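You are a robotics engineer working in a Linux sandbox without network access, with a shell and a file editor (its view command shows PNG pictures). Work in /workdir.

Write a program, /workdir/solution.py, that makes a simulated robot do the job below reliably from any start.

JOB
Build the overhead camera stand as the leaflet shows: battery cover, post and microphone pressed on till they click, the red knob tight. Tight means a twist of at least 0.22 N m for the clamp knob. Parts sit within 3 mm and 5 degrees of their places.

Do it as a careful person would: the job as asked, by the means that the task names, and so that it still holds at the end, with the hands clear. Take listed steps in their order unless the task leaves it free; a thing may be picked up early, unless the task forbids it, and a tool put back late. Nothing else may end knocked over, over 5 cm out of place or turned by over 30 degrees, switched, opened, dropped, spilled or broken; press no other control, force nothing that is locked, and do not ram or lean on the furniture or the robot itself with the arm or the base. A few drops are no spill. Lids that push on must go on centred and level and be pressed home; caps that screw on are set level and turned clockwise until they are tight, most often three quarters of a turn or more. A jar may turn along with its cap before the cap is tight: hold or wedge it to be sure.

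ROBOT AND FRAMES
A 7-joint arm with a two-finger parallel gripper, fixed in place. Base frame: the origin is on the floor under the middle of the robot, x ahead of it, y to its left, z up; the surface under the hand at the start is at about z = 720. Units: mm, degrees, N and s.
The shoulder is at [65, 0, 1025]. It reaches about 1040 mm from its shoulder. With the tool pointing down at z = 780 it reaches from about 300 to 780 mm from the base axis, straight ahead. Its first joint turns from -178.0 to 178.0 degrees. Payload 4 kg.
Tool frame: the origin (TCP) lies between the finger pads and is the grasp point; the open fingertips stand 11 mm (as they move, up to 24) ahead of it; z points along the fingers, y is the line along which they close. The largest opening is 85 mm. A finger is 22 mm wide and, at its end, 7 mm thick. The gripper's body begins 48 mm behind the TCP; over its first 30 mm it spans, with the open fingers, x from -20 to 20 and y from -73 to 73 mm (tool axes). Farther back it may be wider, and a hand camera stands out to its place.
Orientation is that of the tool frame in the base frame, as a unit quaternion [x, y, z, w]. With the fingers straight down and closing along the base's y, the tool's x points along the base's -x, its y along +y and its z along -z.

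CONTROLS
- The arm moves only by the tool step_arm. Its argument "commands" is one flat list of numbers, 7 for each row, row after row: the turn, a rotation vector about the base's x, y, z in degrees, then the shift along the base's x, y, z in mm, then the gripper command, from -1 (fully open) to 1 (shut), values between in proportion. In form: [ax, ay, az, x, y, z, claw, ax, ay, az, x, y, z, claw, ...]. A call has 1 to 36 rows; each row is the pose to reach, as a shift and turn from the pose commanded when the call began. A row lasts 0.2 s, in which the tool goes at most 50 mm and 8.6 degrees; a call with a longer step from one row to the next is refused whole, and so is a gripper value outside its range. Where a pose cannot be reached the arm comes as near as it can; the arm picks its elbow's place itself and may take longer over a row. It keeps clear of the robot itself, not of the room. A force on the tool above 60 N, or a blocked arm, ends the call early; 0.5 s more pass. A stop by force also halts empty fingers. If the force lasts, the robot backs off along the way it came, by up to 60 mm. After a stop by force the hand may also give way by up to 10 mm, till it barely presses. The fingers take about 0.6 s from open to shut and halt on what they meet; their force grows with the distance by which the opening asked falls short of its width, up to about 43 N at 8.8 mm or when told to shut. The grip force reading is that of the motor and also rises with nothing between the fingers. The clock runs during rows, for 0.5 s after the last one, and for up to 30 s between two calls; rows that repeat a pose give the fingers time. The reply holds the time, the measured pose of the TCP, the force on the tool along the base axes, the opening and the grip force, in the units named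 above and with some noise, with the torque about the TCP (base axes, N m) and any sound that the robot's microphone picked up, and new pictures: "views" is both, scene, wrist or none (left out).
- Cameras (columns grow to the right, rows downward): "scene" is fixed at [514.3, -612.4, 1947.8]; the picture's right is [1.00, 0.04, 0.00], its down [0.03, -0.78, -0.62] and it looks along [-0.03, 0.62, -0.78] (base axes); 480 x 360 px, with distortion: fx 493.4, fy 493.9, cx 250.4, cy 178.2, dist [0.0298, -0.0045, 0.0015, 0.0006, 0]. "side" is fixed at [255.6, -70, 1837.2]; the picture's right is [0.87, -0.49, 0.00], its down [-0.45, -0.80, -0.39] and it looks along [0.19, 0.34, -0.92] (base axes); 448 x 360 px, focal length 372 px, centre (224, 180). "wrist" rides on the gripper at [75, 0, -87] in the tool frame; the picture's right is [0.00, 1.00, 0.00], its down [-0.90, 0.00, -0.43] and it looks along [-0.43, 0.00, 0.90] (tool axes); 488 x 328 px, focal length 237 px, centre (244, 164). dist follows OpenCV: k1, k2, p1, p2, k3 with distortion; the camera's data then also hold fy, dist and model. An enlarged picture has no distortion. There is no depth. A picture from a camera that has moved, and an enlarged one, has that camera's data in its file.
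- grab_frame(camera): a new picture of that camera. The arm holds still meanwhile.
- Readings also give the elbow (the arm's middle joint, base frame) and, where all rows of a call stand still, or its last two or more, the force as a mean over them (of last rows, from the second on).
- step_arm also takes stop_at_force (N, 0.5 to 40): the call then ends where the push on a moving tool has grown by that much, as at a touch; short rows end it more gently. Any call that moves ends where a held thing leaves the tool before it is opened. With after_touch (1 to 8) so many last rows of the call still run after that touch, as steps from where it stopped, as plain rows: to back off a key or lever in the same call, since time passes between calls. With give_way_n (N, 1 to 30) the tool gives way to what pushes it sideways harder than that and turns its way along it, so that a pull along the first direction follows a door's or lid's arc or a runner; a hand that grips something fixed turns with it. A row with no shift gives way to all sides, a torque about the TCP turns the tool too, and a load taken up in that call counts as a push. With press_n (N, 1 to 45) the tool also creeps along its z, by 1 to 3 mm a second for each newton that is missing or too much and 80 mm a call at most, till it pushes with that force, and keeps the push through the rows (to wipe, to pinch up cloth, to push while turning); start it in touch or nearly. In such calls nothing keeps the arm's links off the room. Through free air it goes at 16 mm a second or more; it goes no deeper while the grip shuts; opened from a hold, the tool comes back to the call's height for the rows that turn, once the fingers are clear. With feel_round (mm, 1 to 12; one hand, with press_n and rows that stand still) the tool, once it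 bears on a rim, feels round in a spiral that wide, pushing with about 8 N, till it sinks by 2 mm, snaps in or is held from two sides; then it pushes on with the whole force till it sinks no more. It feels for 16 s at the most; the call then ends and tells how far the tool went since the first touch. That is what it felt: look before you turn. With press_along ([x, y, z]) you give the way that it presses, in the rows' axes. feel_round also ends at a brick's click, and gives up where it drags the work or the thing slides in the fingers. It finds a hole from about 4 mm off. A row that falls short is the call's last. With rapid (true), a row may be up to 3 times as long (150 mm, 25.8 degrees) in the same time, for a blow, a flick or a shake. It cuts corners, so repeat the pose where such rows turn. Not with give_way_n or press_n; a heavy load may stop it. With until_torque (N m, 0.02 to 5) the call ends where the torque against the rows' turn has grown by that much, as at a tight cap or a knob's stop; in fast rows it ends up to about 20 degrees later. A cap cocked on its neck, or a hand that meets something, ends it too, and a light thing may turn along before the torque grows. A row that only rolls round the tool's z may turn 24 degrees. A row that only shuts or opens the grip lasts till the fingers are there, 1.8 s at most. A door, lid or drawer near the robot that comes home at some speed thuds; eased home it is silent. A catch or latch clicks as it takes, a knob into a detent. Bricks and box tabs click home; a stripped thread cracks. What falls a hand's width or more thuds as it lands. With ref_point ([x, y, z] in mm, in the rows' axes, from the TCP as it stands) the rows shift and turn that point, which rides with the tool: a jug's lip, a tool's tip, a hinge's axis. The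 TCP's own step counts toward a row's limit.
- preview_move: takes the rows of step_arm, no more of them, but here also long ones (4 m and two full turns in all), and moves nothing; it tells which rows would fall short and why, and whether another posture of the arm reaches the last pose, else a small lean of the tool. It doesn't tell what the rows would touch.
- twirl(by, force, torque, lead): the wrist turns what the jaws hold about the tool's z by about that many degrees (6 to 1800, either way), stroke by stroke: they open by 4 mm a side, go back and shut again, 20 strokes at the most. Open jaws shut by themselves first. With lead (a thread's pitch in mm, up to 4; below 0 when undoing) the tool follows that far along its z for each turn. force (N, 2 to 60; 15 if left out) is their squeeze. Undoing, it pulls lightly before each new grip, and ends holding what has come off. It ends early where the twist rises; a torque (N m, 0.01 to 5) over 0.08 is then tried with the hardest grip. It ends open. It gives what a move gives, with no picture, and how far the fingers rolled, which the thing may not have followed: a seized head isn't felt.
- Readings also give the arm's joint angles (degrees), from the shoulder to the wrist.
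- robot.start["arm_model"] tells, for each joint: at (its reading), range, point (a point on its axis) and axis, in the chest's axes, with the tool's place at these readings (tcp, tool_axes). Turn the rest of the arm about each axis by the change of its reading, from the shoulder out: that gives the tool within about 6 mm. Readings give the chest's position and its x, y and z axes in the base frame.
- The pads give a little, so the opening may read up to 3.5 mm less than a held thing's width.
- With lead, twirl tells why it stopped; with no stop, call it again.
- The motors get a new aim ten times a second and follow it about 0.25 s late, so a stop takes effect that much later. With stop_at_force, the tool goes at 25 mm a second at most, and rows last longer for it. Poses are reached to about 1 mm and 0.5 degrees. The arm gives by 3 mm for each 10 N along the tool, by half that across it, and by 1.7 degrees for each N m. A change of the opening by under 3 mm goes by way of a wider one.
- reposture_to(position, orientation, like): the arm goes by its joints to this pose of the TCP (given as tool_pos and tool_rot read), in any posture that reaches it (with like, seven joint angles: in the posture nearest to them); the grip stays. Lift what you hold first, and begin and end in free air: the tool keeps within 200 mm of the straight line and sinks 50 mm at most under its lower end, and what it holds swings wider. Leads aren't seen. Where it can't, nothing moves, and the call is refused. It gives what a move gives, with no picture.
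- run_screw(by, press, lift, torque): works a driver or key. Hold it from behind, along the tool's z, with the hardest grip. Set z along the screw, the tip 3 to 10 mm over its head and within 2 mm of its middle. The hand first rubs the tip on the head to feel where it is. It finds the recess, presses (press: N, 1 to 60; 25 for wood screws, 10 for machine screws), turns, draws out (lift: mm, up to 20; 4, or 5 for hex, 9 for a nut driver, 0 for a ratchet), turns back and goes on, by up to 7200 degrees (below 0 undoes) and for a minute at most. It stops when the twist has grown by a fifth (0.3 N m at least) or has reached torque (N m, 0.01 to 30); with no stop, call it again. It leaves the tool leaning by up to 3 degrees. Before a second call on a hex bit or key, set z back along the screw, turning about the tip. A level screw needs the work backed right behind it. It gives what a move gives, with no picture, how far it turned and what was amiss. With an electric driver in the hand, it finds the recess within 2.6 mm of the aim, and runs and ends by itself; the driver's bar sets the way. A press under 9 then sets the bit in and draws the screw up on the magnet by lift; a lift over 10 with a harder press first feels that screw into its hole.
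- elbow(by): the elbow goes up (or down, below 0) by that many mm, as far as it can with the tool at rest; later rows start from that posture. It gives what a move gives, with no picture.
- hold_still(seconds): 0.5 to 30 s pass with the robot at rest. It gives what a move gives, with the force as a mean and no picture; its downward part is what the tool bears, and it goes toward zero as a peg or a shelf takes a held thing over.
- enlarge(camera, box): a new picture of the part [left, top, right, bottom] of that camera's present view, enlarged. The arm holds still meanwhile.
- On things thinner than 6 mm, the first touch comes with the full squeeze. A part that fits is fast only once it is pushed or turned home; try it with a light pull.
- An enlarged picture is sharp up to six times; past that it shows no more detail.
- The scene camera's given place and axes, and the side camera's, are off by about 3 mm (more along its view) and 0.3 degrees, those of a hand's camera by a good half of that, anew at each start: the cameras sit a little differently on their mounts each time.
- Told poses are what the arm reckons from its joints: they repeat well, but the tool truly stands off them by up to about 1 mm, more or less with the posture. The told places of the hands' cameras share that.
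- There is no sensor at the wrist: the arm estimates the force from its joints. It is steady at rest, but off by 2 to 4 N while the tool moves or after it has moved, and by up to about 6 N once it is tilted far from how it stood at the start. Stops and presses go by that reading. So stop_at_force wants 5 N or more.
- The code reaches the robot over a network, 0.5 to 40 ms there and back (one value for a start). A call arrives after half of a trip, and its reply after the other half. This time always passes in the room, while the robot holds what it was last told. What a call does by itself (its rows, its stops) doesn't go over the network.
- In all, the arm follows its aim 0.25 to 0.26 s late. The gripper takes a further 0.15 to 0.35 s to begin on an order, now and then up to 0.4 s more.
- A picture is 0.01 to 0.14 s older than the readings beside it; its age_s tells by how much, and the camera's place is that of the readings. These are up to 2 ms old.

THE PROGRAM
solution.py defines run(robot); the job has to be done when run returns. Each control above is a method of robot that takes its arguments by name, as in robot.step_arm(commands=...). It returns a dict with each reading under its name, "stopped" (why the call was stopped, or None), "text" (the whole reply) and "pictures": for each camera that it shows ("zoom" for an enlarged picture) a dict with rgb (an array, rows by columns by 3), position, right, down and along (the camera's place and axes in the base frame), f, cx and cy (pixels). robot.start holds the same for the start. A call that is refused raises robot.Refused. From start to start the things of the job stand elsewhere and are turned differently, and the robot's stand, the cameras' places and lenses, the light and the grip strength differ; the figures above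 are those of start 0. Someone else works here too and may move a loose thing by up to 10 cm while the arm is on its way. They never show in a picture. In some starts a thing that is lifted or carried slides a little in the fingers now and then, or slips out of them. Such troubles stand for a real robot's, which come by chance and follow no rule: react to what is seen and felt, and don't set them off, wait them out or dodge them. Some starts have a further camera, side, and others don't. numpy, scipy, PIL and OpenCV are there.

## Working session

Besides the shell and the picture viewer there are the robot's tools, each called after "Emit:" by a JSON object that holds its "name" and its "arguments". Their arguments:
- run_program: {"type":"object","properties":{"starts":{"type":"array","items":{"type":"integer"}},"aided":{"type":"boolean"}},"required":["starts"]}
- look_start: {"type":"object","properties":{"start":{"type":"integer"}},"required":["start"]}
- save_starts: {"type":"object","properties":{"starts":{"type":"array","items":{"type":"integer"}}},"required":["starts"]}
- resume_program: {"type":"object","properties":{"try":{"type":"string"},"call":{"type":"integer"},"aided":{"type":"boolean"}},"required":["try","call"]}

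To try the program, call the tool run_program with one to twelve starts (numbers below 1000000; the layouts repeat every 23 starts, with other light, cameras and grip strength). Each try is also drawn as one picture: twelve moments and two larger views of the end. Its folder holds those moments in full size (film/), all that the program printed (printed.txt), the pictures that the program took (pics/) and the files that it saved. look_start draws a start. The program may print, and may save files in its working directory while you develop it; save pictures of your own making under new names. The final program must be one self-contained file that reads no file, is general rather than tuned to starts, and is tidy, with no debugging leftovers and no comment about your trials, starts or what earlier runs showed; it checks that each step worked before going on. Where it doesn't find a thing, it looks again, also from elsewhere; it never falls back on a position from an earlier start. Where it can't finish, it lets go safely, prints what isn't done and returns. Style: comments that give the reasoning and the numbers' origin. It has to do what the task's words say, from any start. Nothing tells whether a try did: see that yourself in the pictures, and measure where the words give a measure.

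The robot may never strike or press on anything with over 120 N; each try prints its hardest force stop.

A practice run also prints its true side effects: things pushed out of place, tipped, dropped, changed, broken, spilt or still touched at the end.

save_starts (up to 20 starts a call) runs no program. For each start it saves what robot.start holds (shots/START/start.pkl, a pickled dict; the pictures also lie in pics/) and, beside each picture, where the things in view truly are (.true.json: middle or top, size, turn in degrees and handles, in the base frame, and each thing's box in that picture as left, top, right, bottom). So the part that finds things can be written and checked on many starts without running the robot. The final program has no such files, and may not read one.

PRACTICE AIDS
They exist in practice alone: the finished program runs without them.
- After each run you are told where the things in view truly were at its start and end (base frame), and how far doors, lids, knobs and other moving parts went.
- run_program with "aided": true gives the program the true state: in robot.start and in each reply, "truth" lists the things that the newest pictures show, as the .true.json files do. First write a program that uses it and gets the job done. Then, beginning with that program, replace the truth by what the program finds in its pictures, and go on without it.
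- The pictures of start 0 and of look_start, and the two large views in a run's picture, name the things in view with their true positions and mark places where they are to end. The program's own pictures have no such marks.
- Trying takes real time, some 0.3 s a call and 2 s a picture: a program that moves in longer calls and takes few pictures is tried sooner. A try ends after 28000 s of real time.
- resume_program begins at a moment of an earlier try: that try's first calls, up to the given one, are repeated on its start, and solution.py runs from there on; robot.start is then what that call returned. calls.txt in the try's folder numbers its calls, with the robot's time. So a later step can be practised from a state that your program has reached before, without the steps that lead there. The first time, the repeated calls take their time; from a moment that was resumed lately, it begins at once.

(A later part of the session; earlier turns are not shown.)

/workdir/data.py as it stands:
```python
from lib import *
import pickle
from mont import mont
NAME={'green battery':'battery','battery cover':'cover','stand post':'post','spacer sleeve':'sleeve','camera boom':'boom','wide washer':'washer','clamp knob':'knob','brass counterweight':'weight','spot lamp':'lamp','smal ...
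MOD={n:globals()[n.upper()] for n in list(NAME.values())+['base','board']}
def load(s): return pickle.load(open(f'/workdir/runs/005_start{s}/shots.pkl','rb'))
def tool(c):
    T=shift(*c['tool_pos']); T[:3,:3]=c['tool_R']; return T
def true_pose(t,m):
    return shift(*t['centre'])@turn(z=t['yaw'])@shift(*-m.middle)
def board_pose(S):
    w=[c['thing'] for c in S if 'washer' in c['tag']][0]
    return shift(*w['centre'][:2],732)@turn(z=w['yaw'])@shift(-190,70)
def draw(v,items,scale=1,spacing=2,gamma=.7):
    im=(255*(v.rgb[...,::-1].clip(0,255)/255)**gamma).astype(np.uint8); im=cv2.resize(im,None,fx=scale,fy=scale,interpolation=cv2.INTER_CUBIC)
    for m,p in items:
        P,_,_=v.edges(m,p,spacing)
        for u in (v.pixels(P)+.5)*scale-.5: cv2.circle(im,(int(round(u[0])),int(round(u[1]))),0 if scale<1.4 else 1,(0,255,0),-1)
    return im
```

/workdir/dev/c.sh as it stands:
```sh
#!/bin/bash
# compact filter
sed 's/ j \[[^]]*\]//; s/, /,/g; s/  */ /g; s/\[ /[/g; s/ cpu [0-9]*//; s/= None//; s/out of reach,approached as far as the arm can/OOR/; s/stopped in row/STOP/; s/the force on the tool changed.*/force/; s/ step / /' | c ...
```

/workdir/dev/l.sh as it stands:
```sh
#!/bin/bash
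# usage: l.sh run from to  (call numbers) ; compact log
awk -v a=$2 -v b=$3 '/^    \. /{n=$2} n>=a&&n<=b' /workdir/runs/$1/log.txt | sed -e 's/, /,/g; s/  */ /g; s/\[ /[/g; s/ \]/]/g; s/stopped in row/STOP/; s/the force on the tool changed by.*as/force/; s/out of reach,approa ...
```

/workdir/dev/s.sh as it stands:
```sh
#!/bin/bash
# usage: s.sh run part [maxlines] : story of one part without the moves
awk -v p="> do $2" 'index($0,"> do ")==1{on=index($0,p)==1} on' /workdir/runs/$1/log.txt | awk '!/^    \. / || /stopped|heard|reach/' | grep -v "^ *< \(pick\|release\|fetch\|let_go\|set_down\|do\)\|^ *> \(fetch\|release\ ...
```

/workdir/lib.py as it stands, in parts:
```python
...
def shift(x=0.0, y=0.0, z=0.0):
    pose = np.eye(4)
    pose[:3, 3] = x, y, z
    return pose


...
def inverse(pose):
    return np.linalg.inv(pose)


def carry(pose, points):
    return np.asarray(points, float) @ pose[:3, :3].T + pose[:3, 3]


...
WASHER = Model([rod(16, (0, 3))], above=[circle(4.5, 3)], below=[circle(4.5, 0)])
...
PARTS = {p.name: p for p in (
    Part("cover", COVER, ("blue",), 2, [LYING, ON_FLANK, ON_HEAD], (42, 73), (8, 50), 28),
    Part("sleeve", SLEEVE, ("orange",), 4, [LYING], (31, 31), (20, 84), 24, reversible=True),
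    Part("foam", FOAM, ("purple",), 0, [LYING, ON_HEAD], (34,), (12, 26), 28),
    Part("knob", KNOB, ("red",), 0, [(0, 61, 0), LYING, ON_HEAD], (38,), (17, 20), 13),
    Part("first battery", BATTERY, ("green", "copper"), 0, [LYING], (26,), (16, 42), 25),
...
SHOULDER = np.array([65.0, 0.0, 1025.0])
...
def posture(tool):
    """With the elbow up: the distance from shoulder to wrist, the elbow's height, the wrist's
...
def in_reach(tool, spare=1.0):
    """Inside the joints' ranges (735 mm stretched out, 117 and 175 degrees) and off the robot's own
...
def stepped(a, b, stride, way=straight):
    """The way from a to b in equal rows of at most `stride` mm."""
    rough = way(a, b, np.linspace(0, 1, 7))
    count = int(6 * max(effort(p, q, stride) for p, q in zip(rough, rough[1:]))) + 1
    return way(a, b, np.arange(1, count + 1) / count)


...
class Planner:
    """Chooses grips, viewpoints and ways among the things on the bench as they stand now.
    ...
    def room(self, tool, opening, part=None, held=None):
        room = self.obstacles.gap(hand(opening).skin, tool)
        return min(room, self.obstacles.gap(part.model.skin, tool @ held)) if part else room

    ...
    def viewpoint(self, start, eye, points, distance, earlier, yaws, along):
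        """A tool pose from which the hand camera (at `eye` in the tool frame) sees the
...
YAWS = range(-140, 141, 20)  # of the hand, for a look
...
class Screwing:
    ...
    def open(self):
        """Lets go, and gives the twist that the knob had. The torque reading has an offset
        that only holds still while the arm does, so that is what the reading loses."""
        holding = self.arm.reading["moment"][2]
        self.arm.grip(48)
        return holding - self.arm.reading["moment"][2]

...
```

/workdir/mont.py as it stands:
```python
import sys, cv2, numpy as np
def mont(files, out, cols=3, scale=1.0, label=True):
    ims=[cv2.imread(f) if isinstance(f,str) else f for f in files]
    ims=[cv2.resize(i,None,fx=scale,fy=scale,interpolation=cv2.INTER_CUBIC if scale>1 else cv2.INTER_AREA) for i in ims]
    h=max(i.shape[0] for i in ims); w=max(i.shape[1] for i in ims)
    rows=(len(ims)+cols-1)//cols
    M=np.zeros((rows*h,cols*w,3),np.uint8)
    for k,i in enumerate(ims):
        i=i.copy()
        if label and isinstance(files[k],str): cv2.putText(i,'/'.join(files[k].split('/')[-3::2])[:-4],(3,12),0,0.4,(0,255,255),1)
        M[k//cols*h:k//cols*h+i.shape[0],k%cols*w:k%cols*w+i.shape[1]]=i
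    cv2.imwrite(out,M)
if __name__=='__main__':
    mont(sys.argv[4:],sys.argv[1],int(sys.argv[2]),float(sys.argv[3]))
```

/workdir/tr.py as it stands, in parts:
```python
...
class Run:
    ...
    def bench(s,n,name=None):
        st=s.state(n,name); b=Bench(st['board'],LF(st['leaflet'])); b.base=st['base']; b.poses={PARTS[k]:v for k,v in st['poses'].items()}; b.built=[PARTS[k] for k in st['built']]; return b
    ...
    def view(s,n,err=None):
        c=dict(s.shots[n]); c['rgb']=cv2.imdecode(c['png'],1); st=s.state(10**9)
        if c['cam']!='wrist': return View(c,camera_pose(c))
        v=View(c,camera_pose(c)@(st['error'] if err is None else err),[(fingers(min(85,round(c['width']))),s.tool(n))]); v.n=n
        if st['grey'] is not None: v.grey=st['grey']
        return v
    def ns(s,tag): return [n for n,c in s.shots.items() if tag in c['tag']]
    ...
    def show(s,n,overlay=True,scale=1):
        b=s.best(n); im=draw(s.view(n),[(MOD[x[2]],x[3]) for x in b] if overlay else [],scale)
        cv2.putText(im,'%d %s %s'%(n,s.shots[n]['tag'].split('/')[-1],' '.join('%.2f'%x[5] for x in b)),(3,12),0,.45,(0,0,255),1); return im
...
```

Emit:
{"name": "run_program", "arguments": {"starts": [23,2,26,6,8,12], "aided": true}}

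```text
start 23: the program ran to its end; ended at 343 s after 169 calls; force stops 0; side effects: none; picture: runs/022_start23/film.png
truly, at the start (base frame, mm): green battery middle [263.0, 501.0, 757.0], turned -74.0 degrees; green battery middle [262.0, 309.0, 757.0], turned 146.0 degrees; spacer sleeve middle [117.0, 318.0, 766.0], turned -135.0 degrees; camera boom middle [262.0, 216.0, 751.0], turned 132.0 degrees; wide washer middle [523.0, 56.0, 741.0], turned -45.0 degrees; brass counterweight middle [747.0, -64.0, 731.0], turned -22.0 degrees; spot lamp middle [843.0, 57.0, 739.0], turned 82.0 degrees; small camera middle [701.0, 154.0, 754.0], turned 120.0 degrees; foam windscreen middle [716.0, 65.0, 752.0], turned 0.0 degrees; battery cover middle [221.0, 629.0, 754.0], turned 0.0 degrees; stand post middle [155.0, 482.0, 813.0], turned 6.0 degrees; clamp knob middle [613.0, -44.0, 745.0], turned 71.0 degrees; pencil microphone middle [240.0, 537.0, 769.0], turned -45.0 degrees
truly, at the end (base frame, mm): green battery middle [392.0, 421.0, 745.0], turned -168.0 degrees; green battery middle [473.0, 213.0, 769.0], turned 114.0 degrees; spacer sleeve middle [117.0, 318.0, 766.0], turned -135.0 degrees; camera boom middle [262.0, 216.0, 751.0], turned 132.0 degrees; wide washer middle [523.0, 56.0, 741.0], turned -45.0 degrees; brass counterweight middle [747.0, -64.0, 731.0], turned -22.0 degrees; spot lamp middle [843.0, 57.0, 739.0], turned 82.0 degrees; small camera middle [701.0, 154.0, 754.0], turned 120.0 degrees; foam windscreen middle [716.0, 65.0, 752.0], turned 0.0 degrees; battery cover middle [221.0, 629.0, 754.0], turned 0.0 degrees; stand post middle [155.0, 482.0, 813.0], turned 6.0 degrees; clamp knob middle [613.0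, -44.0, 745.0], turned 71.0 degrees; pencil microphone middle [240.0, 537.0, 769.0], turned -45.0 degrees; camera stand base middle [477.0, 279.0, 752.0], turned -45.0 degrees; camera parts board middle [438.0, 240.0, 740.0], turned -45.0 degrees
truly, parts that move: door lever turns from 0 (shut) to 40 (open) degrees: -0 at the start, -0 to -0 on the way, -0 at the end
second battery: it has slipped out of the fingers
second battery: there is no room to grip it
second battery: there is no room to grip it
second battery: there is no room to grip it
second battery: there is no room to grip it
second battery: there is no room to grip it
second battery: there is no room to grip it
second battery: there is no room to grip it
Gave up: there is no room to grip it
Not done: second battery, cover, post, sleeve, boom, washer, knob, weight, lamp, camera, mic, foam

start 2: the program ran to its end; ended at 1505 s after 866 calls; force stops 0; side effects: none; picture: runs/022_start2/film.png
truly, at the start (base frame, mm): green battery middle [698.0, 205.0, 745.0], turned -44.0 degrees; green battery middle [539.0, 398.0, 757.0], turned -34.0 degrees; spacer sleeve middle [412.0, 373.0, 778.0], turned -122.0 degrees; camera boom middle [464.0, 234.0, 751.0], turned 0.0 degrees; wide washer middle [459.0, -130.0, 741.0], turned -90.0 degrees; brass counterweight middle [622.0, -246.0, 743.0], turned -104.0 degrees; spot lamp middle [750.0, -307.0, 736.0], turned 145.0 degrees; small camera middle [650.0, -167.0, 754.0], turned 2.0 degrees; foam windscreen middle [544.0, -348.0, 740.0], turned 30.0 degrees; battery cover middle [538.0, 498.0, 741.0], turned 1.0 degrees; stand post middle [622.0, 551.0, 733.0], turned 96.0 degrees; clamp knob middle [401.0, -182.0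, 745.0], turned -134.0 degrees; pencil microphone middle [599.0, 410.0, 769.0], turned -90.0 degrees
truly, at the end (base frame, mm): green battery middle [535.0, 15.0, 769.0], turned -68.0 degrees; green battery middle [535.0, -14.0, 769.0], turned -169.0 degrees; spacer sleeve middle [620.0, 90.0, 826.0], turned -178.0 degrees; camera boom middle [620.0, 58.0, 891.0], turned -90.0 degrees; wide washer middle [620.0, 91.0, 895.0], turned -97.0 degrees; brass counterweight middle [621.0, 158.0, 893.0], turned -38.0 degrees; spot lamp middle [620.0, 33.0, 886.0], turned -90.0 degrees; small camera middle [620.0, -27.0, 888.0], turned -90.0 degrees; foam windscreen middle [648.0, 145.0, 760.0], turned 81.0 degrees; battery cover middle [535.0, 0.0, 772.0], turned 90.0 degrees; stand post middle [620.0, 90.0, 826.0], turned -90.0 degrees; clamp knob middle [620.0, 90.0, 910.0], turned -8.0 degrees; pencil microphone middle [535.0, 155.0, 782.0], turned -81.0 degrees; camera parts board middle [529.0, 60.0, 740.0], turned -90.0 degrees; camera stand base middle [585.0, 60.0, 752.0], turned -90.0 degrees
truly, parts that move: door lever turns from 0 (shut) to 40 (open) degrees: -0 at the start, -0 to -0 on the way, -0 at the end
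washer: it has been moved
washer: the fingers didn't close on it
washer: the fingers didn't close on it
foam: it has slipped out of the fingers
foam: there is no room to grip it
foam: there is no room to grip it
foam: there is no room to grip it
foam: there is no room to grip it
foam: there is no room to grip it
foam: there is no room to grip it
foam: there is no room to grip it
Gave up: there is no room to grip it
Not done: foam

start 26: the program ran to its end; ended at 956 s after 575 calls; force stops 0; side effects: none; picture: runs/022_start26/film.png
truly, at the start (base frame, mm): green battery middle [322.0, 199.0, 757.0], turned -2.0 degrees; green battery middle [288.0, 566.0, 757.0], turned 98.0 degrees; spacer sleeve middle [329.0, 525.0, 778.0], turned -98.0 degrees; camera boom middle [170.0, 312.0, 751.0], turned 132.0 degrees; wide washer middle [523.0, 56.0, 741.0], turned -45.0 degrees; brass counterweight middle [795.0, 65.0, 743.0], turned 139.0 degrees; spot lamp middle [764.0, -18.0, 736.0], turned 82.0 degrees; small camera middle [351.0, 125.0, 754.0], turned 84.0 degrees; foam windscreen middle [544.0, -53.0, 752.0], turned 68.0 degrees; battery cover middle [107.0, 511.0, 754.0], turned 0.0 degrees; stand post middle [131.0, 624.0, 733.0], turned 135.0 degrees; clamp knob middle [697.0, -81.0, 736.0], turned 109.0 degrees; pencil microphone middle [240.0, 537.0, 769.0], turned -45.0 degrees; camera parts board middle [438.0, 240.0, 740.0], turned -45.0 degrees; camera stand base middle [477.0, 279.0, 752.0], turned -45.0 degrees
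truly, at the end (base frame, mm): green battery middle [495.0, 191.0, 769.0], turned -100.0 degrees; green battery middle [473.0, 212.0, 769.0], turned 140.0 degrees; spacer sleeve middle [481.0, 325.0, 826.0], turned -136.0 degrees; camera boom middle [504.0, 302.0, 891.0], turned -45.0 degrees; wide washer middle [481.0, 326.0, 895.0], turned -53.0 degrees; brass counterweight middle [433.0, 375.0, 893.0], turned -171.0 degrees; spot lamp middle [521.0, 285.0, 886.0], turned 64.0 degrees; small camera middle [563.0, 242.0, 888.0], turned -45.0 degrees; foam windscreen middle [374.0, 311.0, 813.0], turned 120.0 degrees; battery cover middle [484.0, 201.0, 772.0], turned 135.0 degrees; stand post middle [481.0, 325.0, 826.0], turned 135.0 degrees; clamp knob middle [481.0, 325.0, 910.0], turned -160.0 degrees; pencil microphone middle [374.0, 311.0, 782.0], turned -28.0 degrees; camera stand base middle [477.0, 279.0, 752.0], turned -45.0 degrees; camera parts board middle [438.0, 240.0, 740.0], turned -45.0 degrees
truly, parts that move: door lever turns from 0 (shut) to 40 (open) degrees: -0 at the start, -0 to -0 on the way, -0 at the end
The stand is built.

start 6: the program ran to its end; ended at 1535 s after 914 calls; force stops 0; side effects: none; picture: runs/022_start6/film.png
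truly, at the start (base frame, mm): green battery middle [115.0, 422.0, 757.0], turned 177.0 degrees; green battery middle [385.0, 574.0, 757.0], turned -115.0 degrees; spacer sleeve middle [53.0, 587.0, 736.0], turned 56.0 degrees; camera boom middle [316.0, 227.0, 751.0], turned -48.0 degrees; wide washer middle [523.0, 127.0, 741.0], turned -45.0 degrees; brass counterweight middle [700.0, 256.0, 743.0], turned 57.0 degrees; spot lamp middle [727.0, 106.0, 748.0], turned 42.0 degrees; small camera middle [675.0, -56.0, 742.0], turned -44.0 degrees; foam windscreen middle [428.0, 84.0, 740.0], turned -39.0 degrees; battery cover middle [320.0, 677.0, 755.0], turned -128.0 degrees; stand post middle [339.0, 301.0, 813.0], turned -157.0 degrees; clamp knob middle [645.0, 119.0, 745.0], turned 95.0 degrees; pencil microphone middle [240.0, 607.0, 769.0], turned -45.0 degrees; camera parts board middle [438.0, 311.0, 740.0], turned -45.0 degrees; camera stand base middle [477.0, 349.0, 752.0], turned -45.0 degrees
truly, at the end (base frame, mm): green battery middle [495.0, 262.0, 769.0], turned 52.0 degrees; green battery middle [474.0, 283.0, 769.0], turned -142.0 degrees; spacer sleeve middle [481.0, 396.0, 826.0], turned -137.0 degrees; camera boom middle [504.0, 373.0, 891.0], turned -46.0 degrees; wide washer middle [481.0, 397.0, 895.0], turned -56.0 degrees; brass counterweight middle [434.0, 447.0, 893.0], turned 72.0 degrees; spot lamp middle [521.0, 356.0, 886.0], turned 13.0 degrees; small camera middle [563.0, 312.0, 888.0], turned -46.0 degrees; foam windscreen middle [460.0, 440.0, 760.0], turned -62.0 degrees; battery cover middle [484.0, 273.0, 772.0], turned 135.0 degrees; stand post middle [481.0, 397.0, 826.0], turned -136.0 degrees; clamp knob middle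 [481.0, 397.0, 910.0], turned -138.0 degrees; pencil microphone middle [375.0, 383.0, 782.0], turned -28.0 degrees; camera parts board middle [438.0, 311.0, 740.0], turned -45.0 degrees; camera stand base middle [477.0, 351.0, 752.0], turned -45.0 degrees
truly, parts that move: door lever turns from 0 (shut) to 40 (open) degrees: -0 at the start, -0 to -0 on the way, -0 at the end
sleeve: it has been moved
washer: the fingers didn't close on it
foam: it has slipped out of the fingers
foam: it has slipped out of the fingers
foam: it has slipped out of the fingers
foam: there is no room to grip it
foam: there is no room to grip it
foam: there is no room to grip it
foam: there is no room to grip it
foam: there is no room to grip it
Gave up: there is no room to grip it
Not done: foam

start 8: the program ran to its end; ended at 1174 s after 697 calls; force stops 0; side effects: none; picture: runs/022_start8/film.png
truly, at the start (base frame, mm): green battery middle [266.0, 465.0, 757.0], turned 105.0 degrees; green battery middle [229.0, 345.0, 757.0], turned -51.0 degrees; spacer sleeve middle [370.0, 289.0, 778.0], turned -151.0 degrees; camera boom middle [435.0, 147.0, 751.0], turned -17.0 degrees; wide washer middle [593.0, 56.0, 741.0], turned -45.0 degrees; brass counterweight middle [765.0, 122.0, 743.0], turned 44.0 degrees; spot lamp middle [619.0, -102.0, 736.0], turned -3.0 degrees; small camera middle [890.0, 47.0, 742.0], turned 116.0 degrees; foam windscreen middle [750.0, -126.0, 736.0], turned -134.0 degrees; battery cover middle [407.0, 546.0, 760.0], turned 13.0 degrees; stand post middle [468.0, 464.0, 813.0], turned -141.0 degrees; clamp knob middle [538.0, -20.0, 733.0], turned 101.0 degrees; pencil microphone middle [310.0, 537.0, 769.0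], turned -45.0 degrees
truly, at the end (base frame, mm): green battery middle [565.0, 191.0, 769.0], turned -2.0 degrees; green battery middle [543.0, 213.0, 769.0], turned -86.0 degrees; spacer sleeve middle [551.0, 325.0, 826.0], turned -136.0 degrees; camera boom middle [574.0, 302.0, 891.0], turned -45.0 degrees; wide washer middle [551.0, 326.0, 895.0], turned -54.0 degrees; brass counterweight middle [503.0, 375.0, 893.0], turned 49.0 degrees; spot lamp middle [591.0, 286.0, 886.0], turned -8.0 degrees; small camera middle [634.0, 242.0, 888.0], turned 135.0 degrees; foam windscreen middle [555.0, 439.0, 736.0], turned 55.0 degrees; battery cover middle [554.0, 202.0, 772.0], turned -45.0 degrees; stand post middle [551.0, 325.0, 826.0], turned -135.0 degrees; clamp knob middle [551.0, 325.0, 910.0], turned -137.0 degrees; pencil microphone middle [445.0, 311.0, 782.0], turned -16.0 degrees; camera parts board middle [508.0, 240.0, 740.0], turned -45.0 degrees
truly, parts that move: door lever turns from 0 (shut) to 40 (open) degrees: -0 at the start, -0 to -0 on the way, -0 at the end
foam: there is no way to set it down
foam: it has slipped out of the fingers
foam: there is no room to grip it
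foam: there is no room to grip it
foam: there is no room to grip it
foam: there is no room to grip it
foam: there is no room to grip it
foam: there is no room to grip it
Gave up: there is no room to grip it
Not done: foam

start 12: the program ran to its end; ended at 974 s after 647 calls; force stops 0; side effects: none; picture: runs/022_start12/film.png
truly, at the start (base frame, mm): green battery middle [234.0, 565.0, 745.0], turned -125.0 degrees; green battery middle [230.0, 478.0, 757.0], turned 144.0 degrees; spacer sleeve middle [180.0, 496.0, 766.0], turned -131.0 degrees; camera boom middle [357.0, 197.0, 751.0], turned 142.0 degrees; wide washer middle [593.0, 56.0, 741.0], turned -45.0 degrees; brass counterweight middle [711.0, 31.0, 743.0], turned 35.0 degrees; spot lamp middle [800.0, -89.0, 736.0], turned -95.0 degrees; small camera middle [728.0, -139.0, 742.0], turned -20.0 degrees; foam windscreen middle [530.0, 43.0, 752.0], turned 153.0 degrees; battery cover middle [405.0, 545.0, 760.0], turned 49.0 degrees; stand post middle [550.0, 561.0, 733.0], turned -138.0 degrees; clamp knob middle [795.0, 149.0, 745.0], turned 165.0 degrees; pencil microphone middle [310.0, 537.0, 769.0], turned -45.0 degrees; door lever middle [-271.0, 609.0, 1021.0], turned to -0.0 degrees (shut 0.0, open 40.0)
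truly, at the end (base frame, mm): green battery middle [565.0, 190.0, 769.0], turned 116.0 degrees; green battery middle [544.0, 212.0, 769.0], turned 177.0 degrees; spacer sleeve middle [551.0, 324.0, 826.0], turned -134.0 degrees; camera boom middle [575.0, 301.0, 890.0], turned -45.0 degrees; wide washer middle [292.0, 313.0, 733.0], turned -115.0 degrees; brass counterweight middle [711.0, 31.0, 743.0], turned 35.0 degrees; spot lamp middle [800.0, -89.0, 736.0], turned -95.0 degrees; small camera middle [728.0, -139.0, 742.0], turned -20.0 degrees; foam windscreen middle [530.0, 43.0, 752.0], turned 153.0 degrees; battery cover middle [554.0, 201.0, 772.0], turned -45.0 degrees; stand post middle [551.0, 325.0, 826.0], turned -45.0 degrees; clamp knob middle [795.0, 149.0, 745.0], turned 165.0 degrees; pencil microphone middle [310.0, 537.0, 769.0], turned -45.0 degrees
truly, parts that move: door lever turns from 0 (shut) to 40 (open) degrees: -0 at the start, -0 to -0 on the way, -0 at the end
washer: it has slipped out of the fingers
washer: there is no free way for the hand
washer: there is no free way for the hand
washer: it is nowhere to be seen
washer: it is nowhere to be seen
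washer: there is no free way for the hand
washer: there is no room to grip it
washer: the fingers didn't close on it
Gave up: the fingers didn't close on it
Not done: washer, knob, weight, lamp, camera, mic, foam
```

```bash
cd /workdir; for r in 23 2 6 8 12; do echo == $r; grep -B4 "SETBACK it has slipped" runs/022_start$r/log.txt | grep -v "SETBACK\|^--\|match" | dev/c.sh 105; done
```

```text
== 23
 < pick second battery  
 < fetch second battery  
 > take_aim second battery @ 87
 . 88 23 t 148.9 [474.9,317.6,846.2] F [0.6,-3.2,-1.3] Mz -0.03 w 0.0 28.7 STOP 17: the held thing left t
== 2
 . 724 3 t 1196.5 [534.5,155.6,858.6] F [1.1,-0.8,0.9] Mz -0.14 w 29.6 1.4 
 . 725 9 6.0 t 1198.8 [535.8,154.9,851.9] F [1.3,0.4,2.4] Mz 0.17 w 29.6 1.5 
 < lower foam = True 
 . 726 12 12.0 t 1199.9 [535.3,155.0,849.8] F [0.7,-0.2,-0.2] Mz 0.15 w 29.6 1.9 STOP 3: the held thing l
== 6
 . 567 2 t 927.2 [374.0,382.2,858.8] F [0.3,0.2,-0.7] Mz -0.1 w 29.0 1.4 
 . 568 9 6.0 t 929.5 [374.1,382.6,851.8] F [1.2,-2.3,1.9] Mz -0.02 w 28.7 1.6 
 < lower foam = True 
 . 569 12 12.0 t 930.6 [374.2,382.6,849.8] F [1.0,-1.1,-2.0] Mz -0.05 w 29.0 2.5 STOP 3: the held thing l
 . 675 3 t 1095.9 [374.3,382.5,860.3] F [-1.0,-0.8,-0.6] Mz -0.13 w 29.7 1.5 
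 . 676 9 6.0 t 1098.2 [374.7,383.0,852.5] F [-0.1,-0.8,-0.8] Mz 0.01 w 29.7 1.7 
 < lower foam = True 
 . 677 12 12.0 t 1099.5 [374.8,382.8,849.9] F [-0.6,-1.2,-1.2] Mz 0.1 w 29.0 1.0 STOP 5: the held thing l
 . 800 3 t 1302.4 [374.3,381.9,858.7] F [0.7,-0.5,-0.5] Mz -0.1 w 29.7 1.7 
 . 801 9 6.0 t 1304.7 [375.0,382.8,851.9] F [0.2,-1.5,0.8] Mz 0.0 w 29.7 1.7 
 < lower foam = True 
 . 802 12 12.0 t 1306.2 [375.2,383.1,848.2] F [0.0,-0.6,-1.7] Mz 0.1 w 29.7 1.5 STOP 5: the held thing le
== 8
 . 599 3 t 977.9 [443.6,311.6,858.2] F [-0.7,1.3,0.1] Mz -0.03 w 29.1 2.4 
 . 600 9 6.0 t 980.2 [444.8,311.8,853.0] F [0.2,0.8,3.6] Mz -0.1 w 29.1 2.8 
 < lower foam = True 
 . 601 12 12.0 t 981.5 [444.2,311.7,850.1] F [1.2,0.6,0.9] Mz 0.07 w 28.8 0.9 STOP 4: the held thing left
== 12
 < pick washer  
 < fetch washer  
 > take_aim washer @ 275
 . 276 16 t 467.4 [527.2,304.5,950.4] F [-0.7,1.0,0.0] Mz -0.13 w 0.0 15.5 STOP 16: the held thing left t
```

```bash
cd /workdir && dev/l.sh 022_start2 726 740 | dev/c.sh 110 | head -30; grep -A16 "> lower foam" runs/022_start26/log.txt | dev/c.sh 100 | tail -13; python3 tr.py 022_start2 721 -732 -738 022_start8 -607 022_start6 -575 022_start23 -92
```

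```text
 . 726 12 12.0 t 1199.9 [535.3,155.0,849.8] F [0.7,-0.2,-0.2] Mz 0.15 w 29.6 1.9 STOP 3: the held thing left t
! do SETBACK it has slipped out of the fingers
> recover foam it has slipped out of the fingers @ 726
 . 727 4 t 1201.2 [535.5,155.4,880.4] F [0.1,-1.9,-2.6] Mz -0.09 w 29.9 1.6 
 . 728 7 t 1203.4 [594.4,68.6,1097.7] F [0.9,0.1,-0.5] Mz 0.11 w 29.6 1.6 
 . 730 10 t 1206.0 [394.5,111.2,1036.8] F [-1.0,-0.2,-1.5] Mz 0.16 w 29.9 1.8 
 match base 0.69 ERR [0.5 0.4 -0.1] tilt 0.0/0 yaw -90.3/-90.0
 match base 0.66 ERR [0.5 0.4 -0.1] tilt 0.0/0 yaw -90.3/-90.0
 < find_base  ERR [0.5 0.4 -0.1] tilt 0.0/0 yaw -90.3/-90.0
 > work_down foam @ 731
 > inspect foam @ 731
 . 732 6 t 1208.9 [531.1,190.1,935.3] F [-0.8,-0.8,1.0] Mz 0.07 w 29.9 1.7 
 . 733 elbo 0 200 t 1211.0 [531.0,189.8,936.1] F [0.1,0.6,-1.0] Mz -0.13 w 29.6 1.3 {'OOR': 'row 1'}
 . 735 17 t 1215.0 [568.4,142.6,935.8] F [0.1,0.7,-1.3] Mz -0.11 w 30.4 2.1 
 match foam 0.03 ERR [-29.5 13. -107.9] tilt 0.2/9 yaw -90.3/53.0
 match foam 0.08 ERR [-22.9 14.3 -112.4] tilt 0.8/9 yaw 86.9/53.0
 match foam 0.07 ERR [-22.7 17.1 -115.4] tilt 175.7/9 yaw -16.4/53.0
 < inspect foam = False 
 > close_round [536.1 156. 799.5]/0 34 @ 736
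 . 737 3 t 1216.4 [536.5,155.6,874.0] F [0.2,-0.9,-1.1] Mz 0.06 w 68.9 0.1 
 . 738 5 t 1217.9 [536.7,155.9,853.0] F [1.2,-0.2,0.9] Mz 0.13 w 68.9 0.3 
 . 739 8 6.0 t 1220.1 [535.8,155.8,823.5] F [1.1,-1.0,1.3] Mz -0.09 w 68.9 0.1 
 . 740 2 t 1221.4 [535.8,155.8,823.6] F [0.7,-1.1,1.0] Mz -0.11 w 50.0 0.1 
 . 557 9 6.0 t 921.7 [373.8,310.7,851.6] F [-0.5,1.1,2.5] Mz 0.05 w 29.6 1.8 
 < lower foam = True 
 . 558 12 12.0 t 924.6 [373.9,310.6,835.5] F [-0.2,1.8,5.5] Mz 0.08 w 30.0 3.7 
 . 559 2 t 926.4 [373.9,310.5,835.2] F [-1.1,1.3,1.1] Mz -0.12 w 43.6 0.1 
 . 560 4 t 927.7 [373.3,310.5,887.2] F [-0.7,0.9,0.9] Mz -0.18 w 43.6 0.1 
 > work_down foam @ 560
 > inspect foam @ 560
 . 561 4 t 929.2 [405.6,325.1,935.7] F [-0.4,0.4,1.1] Mz -0.16 w 43.6 0.1 
 . 563 14 t 932.7 [355.0,338.6,935.8] F [-0.1,0.6,1.4] Mz -0.25 w 43.6 0.0 
 match foam 0.62 ERR [0.7 0.2 0.1] tilt 0.2/0 yaw -45.1/120.0
 match foam 0.62 ERR [0.7 0.2 0.1] tilt 0.2/0 yaw -47.1/120.0
 match foam 0.44 ERR [0.7 0.3 -5.7] tilt 178.9/0 yaw -77.9/120.0
 < inspect foam = True Traceback (most recent call last):
  File "/workdir/tr.py", line 38, in <module>
    elif a.lstrip('-').isdigit(): ims.append(R.show(abs(int(a)),a[0]!='-'))
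                                             ~~~~~~^^^^^^^^^^^^^^^^^^^^^^^
  File "/workdir/tr.py", line 32, in show
    b=s.best(n); im=draw(s.view(n),[(MOD[x[2]],x[3]) for x in b] if overlay else [],scale)
                         ~~~~~~^^^
  File "/workdir/tr.py", line 19, in view
    c=dict(s.shots[n]); c['rgb']=cv2.imdecode(c['png'],1); st=s.state(10**9)
           ~~~~~~~^^^
KeyError: 732
```

```bash
cd /workdir && cat > tmp/q2.py <<'EOF'
from tr import *
ims=[]
for r,p in (('23','second battery'),('2','foam'),('6','foam'),('8','foam'),('12','washer')):
    R=Run('022_start'+r); ns=[n for n,c in R.shots.items() if c['tag'].endswith('look_closely:'+p)]
    ims.append(R.show(ns[-1])); ims.append(R.show(R.ns('find_base')[-1],False))
    b=R.bench(10**6); P=PARTS[p]
    if P in b.poses:
        L=inverse(b.base)@b.poses[P]; print(r,'in base frame',carry(L,P.model.middle),'axis',L[:3,2],'leaflet',(inverse(b.base)@b.leaflet)[:3,3],'shoulder',carry(inverse(b.base),SHOULDER))
mont([cv2.resize(i,None,fx=.75,fy=.75,interpolation=cv2.INTER_AREA) for i in ims],'tmp/v.png',4)
EOF
python3 -c "exec(open('tmp/q2.py').read())"
```

```text
23 in base frame [-160.     41.25   12.9 ] axis [-0.84  0.54 -0.  ] leaflet [-37.08 237.57 -11.91] shoulder [ -94.34 -486.97  293.28]
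2 in base frame [-85.55  62.71  29.  ] axis [-0.16 -0.99  0.  ] leaflet [-93.22 163.44 -11.8 ] shoulder [  63.75 -519.91  293.46]
6 in base frame [-75.62  51.11  29.11] axis [-0.3  -0.95 -0.  ] leaflet [ 47.68 200.2  -12.12] shoulder [ -42.7  -539.06  292.22]
8 in base frame [-107.9   118.12    5.22] axis [ 0.99  0.17 -0.  ] leaflet [ 82.57 180.64 -11.48] shoulder [-142.83 -538.25  294.35]
12 in base frame [-199.21 -157.11    3.57] axis [ 0.03 -0.07  1.  ] leaflet [ 75.77 166.83 -11.82] shoulder [-143.1  -538.87  293.53]
```

View /workdir/tmp/v.png

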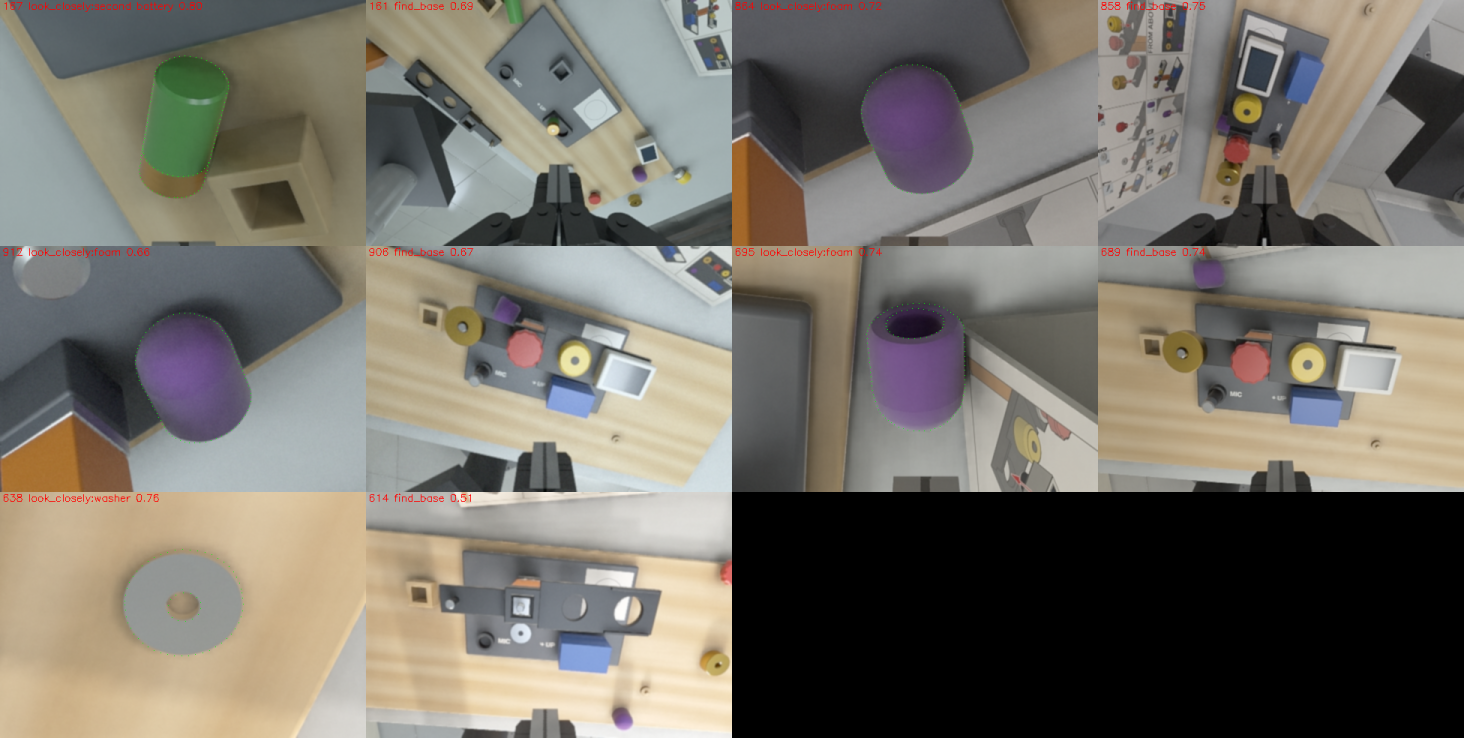

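```bash
cd /workdir && for r in 2 6 26 8 12; do echo == $r; grep -A9 "> pick washer" runs/022_start$r/log.txt | grep "pick washer grip\|match\|9.0 t\| step 2 t\|SETB" | dev/c.sh 110 | awk '!/9.0 t/ || ++k%2==0' | sed 's/ t [0-9.]*//; s/Mz [-0-9.]*//; s/open.*//; s/yaw.*//' | tail -n +5 | cut -c1-75 | head -19; done
```

```text
== 2
 match washer 0.78 ERR [0.7 0.2 -0.2] tilt 1.1/0 
 > pick washer grip(pitch 0 tcp [0. 0. 23.] 
 match washer 0.02 ERR [59.8 34.5 0.2] tilt 0.0/0 
 ! pick SETBACK it has been moved
 ! fetch SETBACK it has been moved
! do SETBACK it has been moved
 match base 0.73 ERR [1.1 -0.3 0. ] tilt 0.0/0 
 > pick washer grip(pitch 0 tcp [0. 0. 23.] 
 match washer 0.79 ERR [0.4 -0.4 1.5] tilt 4.7/0 
 . 343 4 9.0 [446.4,-275.1,756.0] F [-0.8,-0.9,1.2]  w 55.6 0.1 
 . 344 2 [448.0,-276.2,759.4] F [-0.5,-2.0,5.0]  w 0.0 10.5 
 . 345 2 [448.1,-276.0,759.7] F [0.0,-0.5,-0.9]  w 56.4 0.1 
 . 346 2 [445.5,-274.1,781.5] F [0.7,-1.8,-1.4]  w 56.4 0.1 
 ! pick SETBACK the fingers didn't close on it
 ! fetch SETBACK the fingers didn't close on it
 > pick washer grip(pitch 0 tcp [0. 0. 23.] 
 match washer 0.68 ERR [1.3 -0.6 1.7] tilt 4.9/0 
 . 358 4 9.0 [458.8,-269.4,756.6] F [0.2,-0.4,1.1]  w 56.4 0.0 
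 . 359 2 [459.6,-270.1,759.3] F [1.2,-0.3,4.3]  w 0.0 10.1 
== 6
 match washer 0.82 ERR [-0.2 -0.3 0.4] tilt 1.3/1 
 > pick washer grip(pitch 0 tcp [0. 0. 23.] 
 match washer 0.74 ERR [-1.2 0.8 1.8] tilt 4.6/0 
 . 287 4 9.0 [576.0,26.1,756.1] F [1.2,-1.4,-1.0]  w 56.4 0.0 
 . 288 2 [577.6,24.9,759.5] F [-0.8,-2.0,4.9]  w 0.0 22.9 
 . 289 2 [577.5,25.1,759.5] F [-0.4,-0.3,-1.8]  w 56.1 0.1 
 . 290 2 [573.3,26.6,782.1] F [-0.2,-0.6,-0.5]  w 56.1 0.2 
 ! pick SETBACK the fingers didn't close on it
 > pick washer grip(pitch 0 tcp [0. 0. 23.] 
 match washer 0.72 ERR [-0.8 -0.3 0.5] tilt 0.0/0 
 . 302 4 9.0 [578.0,33.2,754.3] F [1.4,0.1,-3.4]  w 56.1 0.0 
 . 303 2 [578.9,34.0,755.6] F [0.0,1.0,1.2]  w 30.7 32.7 
== 26
 > pick washer grip(pitch 0 tcp [0. 0. 23.] 
 match washer 0.76 ERR [-0.6 0.6 0.4] tilt 0.0/0 
 . 237 4 9.0 [635.6,14.9,755.7] F [-0.3,1.0,1.1]  w 56.0 0.0 
 . 238 2 [635.5,14.9,756.0] F [-0.2,0.9,1.7]  w 31.6 41.2 
== 8
 match washer 0.88 ERR [-0.1 -0.1 -0.5] tilt 1.2/1 
 > pick washer grip(pitch 0 tcp [0. 0. 23.] 
 match washer 0.76 ERR [-0.3 0.9 0.2] tilt 0.0/0 
 . 219 4 9.0 [691.4,-0.5,754.9] F [-1.6,0.8,1.7]  w 56.3 0.1 
 . 220 2 [691.2,-0.5,755.4] F [-0.1,0.4,2.4]  w 31.6 41.7 
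== 12
 > pick washer grip(pitch 0 tcp [0. 0. 23.] 
 match washer 0.80 ERR [-0.7 1.3 0.8] tilt 0.0/0 
 . 273 4 9.0 [634.9,-29.7,755.6] F [-0.6,1.1,-0.2]  w 56.0 0.0 
 . 274 2 [634.1,-28.6,755.7] F [-0.6,0.0,-0.6]  w 31.2 19.4 
 > pick washer grip(pitch 10 tcp [-3. -2. 23.] 
 match washer 0.89 ERR [0.2 1. 1.9] tilt 3.8/0 
 . 624 7 9.0 [492.7,282.2,769.1] F [1.1,0.9,1.8]  w 56.4 0.2 
 . 625 2 [493.0,282.1,769.3] F [-0.1,0.9,2.1]  w 30.4 20.0 
 > pick washer grip(pitch 0 tcp [0. 0. 23.] 
 match washer 0.83 ERR [-0.8 0.9 2.3] tilt 4.4/0 
 . 642 4 9.0 [295.0,308.7,756.7] F [-0.4,1.4,1.9]  w 56.4 0.1 
 . 643 2 [296.7,309.1,759.4] F [-0.5,-0.7,6.7]  w 0.0 9.5 
 . 644 2 [296.6,309.4,759.1] F [-1.6,-0.5,1.9]  w 56.8 0.1 
 . 645 2 [294.9,306.7,782.6] F [0.4,0.1,-0.2]  w 56.8 0.0 
 ! pick SETBACK the fingers didn't close on it
 ! fetch SETBACK the fingers didn't close on it
```

```bash
cd /workdir && dev/s.sh 022_start12 washer 200 | awk '/slipped/{on=1} on' | grep -v "find_base\|recover\|elbo" | cut -c1-105 | head -64
```

```text
 ! take_aim SETBACK it has slipped out of the fingers
 < search washer = 0.32 [675.7 256.2 745.7]/9 ERR [180.9 -25.6 2.2] tilt 9.0/0 yaw 52.5/-14.0
 < search washer = 0.33 [674.6 247.1 744.3]/0 ERR [179.6 -34.9 0.8] tilt 0.0/0 yaw 146.5/-14.0
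 < search washer = 0.25 [673.9 241.5 745.5]/15 ERR [179.1 -40.2 1.9] tilt 14.7/0 yaw 43.9/-14.0
 < search washer = 0.19 [673.7 244.2 740.8]/8 ERR [178.9 -37.8 -2.7] tilt 8.4/0 yaw 4.3/-14.0
 < look_closely washer = False 
 < look_round [527. 305. 928.]  
> do washer @ 297
 < search washer = 0.30 [675.2 274.1 744.3]/0 ERR [180.2 -7.9 0.8] tilt 0.0/0 yaw 104.5/-14.0
 < search washer = 0.22 [655.5 292.5 744.3]/0 ERR [160.5 10.5 0.8] tilt 0.0/0 yaw 54.2/-14.0
 < look_closely washer = False 
 < look_round [676. 256. 747.]  
 < search washer = 0.25 [29.2 403.3 720.2]/0 ERR [-465.8 121.3 -23.3] tilt 0.0/0 yaw -63.7/-14.0
 < search washer = 0.21 [47.2 421. 720.1]/0 ERR [-447.8 139. -23.4] tilt 0.0/0 yaw 3.9/-14.0
 < look_closely washer = False 
 < survey 60 90  [507.5 240.5 732.2]/0 [717.8 343. 720. ]/63
 foam [530. 43.5 732.1]/0 ERR [-0. 0.5 0.1] tilt 0.0/0 yaw -61.5/153.0
 knob [810.2 145.2 741.8]/61 ERR [4.5 0.1 3.1] tilt 61.0/0 yaw 159.9/165.0
 lamp [800.5 -87.4 720.2]/0 ERR [0.5 1.6 0.2] tilt 0.0/0 yaw -105.7/-95.0
 weight [711.3 32.5 732.2]/0 ERR [0.3 1.5 0.2] tilt 0.0/0 yaw 28.6/35.0
 mic [309.6 537.4 732.1]/0 ERR [-0.4 0.4 0.6] tilt 0.0/0 yaw 163.8/-45.0
 washer MISSING
 camera [727.5 -138.2 720.2]/0 ERR [-0.5 0.8 0.4] tilt 0.0/0 yaw 159.6/-20.0
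 < search washer = 0.30 [674.3 245.4 744.3]/0 ERR [179.3 -36.6 0.8] tilt 0.0/0 yaw -66.8/-14.0
 ! look_closely SETBACK there is no free way for the hand
 ! survey SETBACK there is no free way for the hand
> do washer @ 380
 < search washer = 0.30 [681.9 255.6 731.3]/2 ERR [186.9 -26.4 -12.2] tilt 1.7/0 yaw 51.1/-14.0
 ! look_closely SETBACK there is no free way for the hand
> do washer @ 390
 < search washer = 0.18 [687.4 261.1 744.1]/0 ERR [192.4 -20.9 0.6] tilt 0.0/0 yaw -122.5/-14.0
 < look_closely washer = False 
 < search washer = 0.27 [640.9 277.3 744.4]/13 ERR [146. -4.4 0.8] tilt 12.7/0 yaw 70.3/-14.0
 < search washer = 0.20 [653.3 295.2 744.1]/0 ERR [158.3 13.2 0.6] tilt 0.0/0 yaw 25.9/-14.0
 < search washer = 0.19 [652. 296.3 744.1]/0 ERR [157. 14.3 0.6] tilt 0.0/0 yaw 73.1/-14.0
 < search washer = 0.20 [652. 296.6 744.1]/0 ERR [157. 14.6 0.6] tilt 0.0/0 yaw 40.0/-14.0
 < look_closely washer = False 
 < look_round [674. 245. 746.]  
 < search washer = 0.30 [740. -124.3 720.1]/0 ERR [245. -406.3 -23.4] tilt 0.0/0 yaw -35.7/-14.0
 < search washer = 0.00 None 
 < look_closely washer = False 
 < survey 60 90  [507.5 241. 732.1]/0 [716.8 343.7 720.1]/63
 foam [530. 43.5 732.1]/0 ERR [-0. 0.5 0.1] tilt 0.0/0 yaw -61.5/153.0
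 knob [810.2 145.2 741.8]/61 ERR [4.5 0.1 3.1] tilt 61.0/0 yaw 159.9/165.0
 lamp [800.5 -87.4 720.2]/0 ERR [0.5 1.6 0.2] tilt 0.0/0 yaw -105.7/-95.0
 weight [711.3 32.5 732.2]/0 ERR [0.3 1.5 0.2] tilt 0.0/0 yaw 28.6/35.0
 mic [309.6 537.4 732.1]/0 ERR [-0.4 0.4 0.6] tilt 0.0/0 yaw 163.8/-45.0
 washer MISSING
 camera [727.5 -138.2 720.2]/0 ERR [-0.5 0.8 0.4] tilt 0.0/0 yaw 159.6/-20.0
 < search washer = 0.28 [120.2 336.4 720.1]/0 ERR [-374.8 54.4 -23.4] tilt 0.0/0 yaw -157.0/-14.0
 < search washer = 0.23 [115.8 347.1 724.7]/28 ERR [-379.8 65.4 -19. ] tilt 28.4/0 yaw 153.8/-14.0
 < search washer = 0.17 [114.9 345.9 723.4]/30 ERR [-380.7 64.3 -20.2] tilt 29.8/0 yaw 148.8/-14.0
 < look_closely washer = False 
 < survey -60 -90  [507.5 240.4 732.1]/0 [718.1 345.4 720.1]/63
 foam [530. 43.5 732.1]/0 ERR [-0. 0.5 0.1] tilt 0.0/0 yaw -61.5/153.0
 knob [810.2 145.2 741.8]/61 ERR [4.5 0.1 3.1] tilt 61.0/0 yaw 159.9/165.0
 lamp [800.5 -87.4 720.2]/0 ERR [0.5 1.6 0.2] tilt 0.0/0 yaw -105.7/-95.0
 weight [711.3 32.5 732.2]/0 ERR [0.3 1.5 0.2] tilt 0.0/0 yaw 28.6/35.0
 mic [309.6 537.4 732.1]/0 ERR [-0.4 0.4 0.6] tilt 0.0/0 yaw 163.8/-45.0
 washer MISSING
 camera [727.5 -138.2 720.2]/0 ERR [-0.5 0.8 0.4] tilt 0.0/0 yaw 159.6/-20.0
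> do washer @ 491
 < search washer = 0.32 [190.2 461.2 726.9]/6 ERR [-304.9 179.2 -16.6] tilt 5.7/0 yaw 165.2/-14.0
 < search washer = 0.08 [160.1 450.8 720. ]/1 ERR [-334.9 168.8 -23.5] tilt 1.0/0 yaw -44.7/-14.0
```

```bash
cd /workdir && dev/l.sh 022_start12 372 378 | cut -c1-150 | grep -v SETB | head; cat > tmp/q2.py <<'EOF'
from tr import *
R=Run('022_start12'); W=PARTS['washer']
k=[k for k in R.states if k[1]=='recover' and 360<k[0]<385][0]; st=R.states[k]; b=R.bench(*k); P=Planner(b); pose=b.poses[W]
prev=[R.view(n) for n in R.shots if k[0]-3<=n<=k[0] and 'closely' in R.shots[n]['tag']]
t=P.viewpoint(st['aim'],st['mount'][:3,3],carry(pose,WASHER.skin.dots[::7]),258,prev,YAWS,(0,0,0))
print(k,len(prev)); 
for x in (st['aim'],t): print((inverse(b.base)@x)[:3,2:].T,np.round(posture(x)),P.room(x,12),[round(P.room(shift(z=h)@x,12)) for h in range(0,200,20)],[int(in_reach(shift(z=h)@x,0)) for h in range(0,200,20)])
for h in (0,60,150): print([(round(P.room(p,12)),int(in_reach(p,0)),*[int(v) for v in posture(p)[::2]]) for p in stepped(shift(z=h)@st['aim'],shift(z=h)@t,45,swung)[::3]])
EOF
python3 -c "exec(open('tmp/q2.py').read())"
```

```text
 . 373 step 5 t 580.0 [171.5,532.2,1050.6] F [-1.2,3.0,0.6] Mz 0.14 w 0.0 15.9 j [71,34,-2,58,-8,88,-78] 
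 < search washer = 0.30 [674.3 245.4 744.3]/0 cpu 2 ERR [179.3 -36.6 0.8] tilt 0.0/0 yaw -66.8/-14.0
 . 375 step 19 t 587.0 [699.4,205.6,890.5] F [1.4,2.0,-0.1] Mz -0.03 w 0.0 15.8 j [15,62,8,31,-16,89,-68] 
> recover washer there is no free way for the hand @ 376
 . 377 step 8 t 589.5 [495.4,166.8,1074.9] F [0.1,1.2,0.1] Mz -0.24 w 0.0 16.8 j [20,11,11,90,-18,66,-71] 
(376, 'recover') 1
[[ -0.17   0.04  -0.98]
 [161.35  54.72 158.48]] [ 703. 1227.   87.  -73.] 24.62923680510262 [25, 25, 25, 25, 25, 25, 25, 25, 25, 25] [1, 1, 1, 1, 1, 0, 0, 0, 0, 0]
[[  0.05   0.4   -0.92]
 [114.95 -13.46 144.24]] [ 489. 1372.   27. -122.] 6.0009351470944825 [6, 1, 10, 25, 25, 25, 25, 25, 25, 25] [1, 1, 1, 1, 1, 1, 1, 1, 1, 1]
[(17, 1, 676, 77), (-3, 1, 596, 54), (3, 1, 516, 34)]
[(25, 1, 693, 87), (25, 1, 615, 63), (25, 1, 535, 42)]
[(25, 1, 728, 107), (25, 1, 653, 77), (25, 1, 575, 56)]
```

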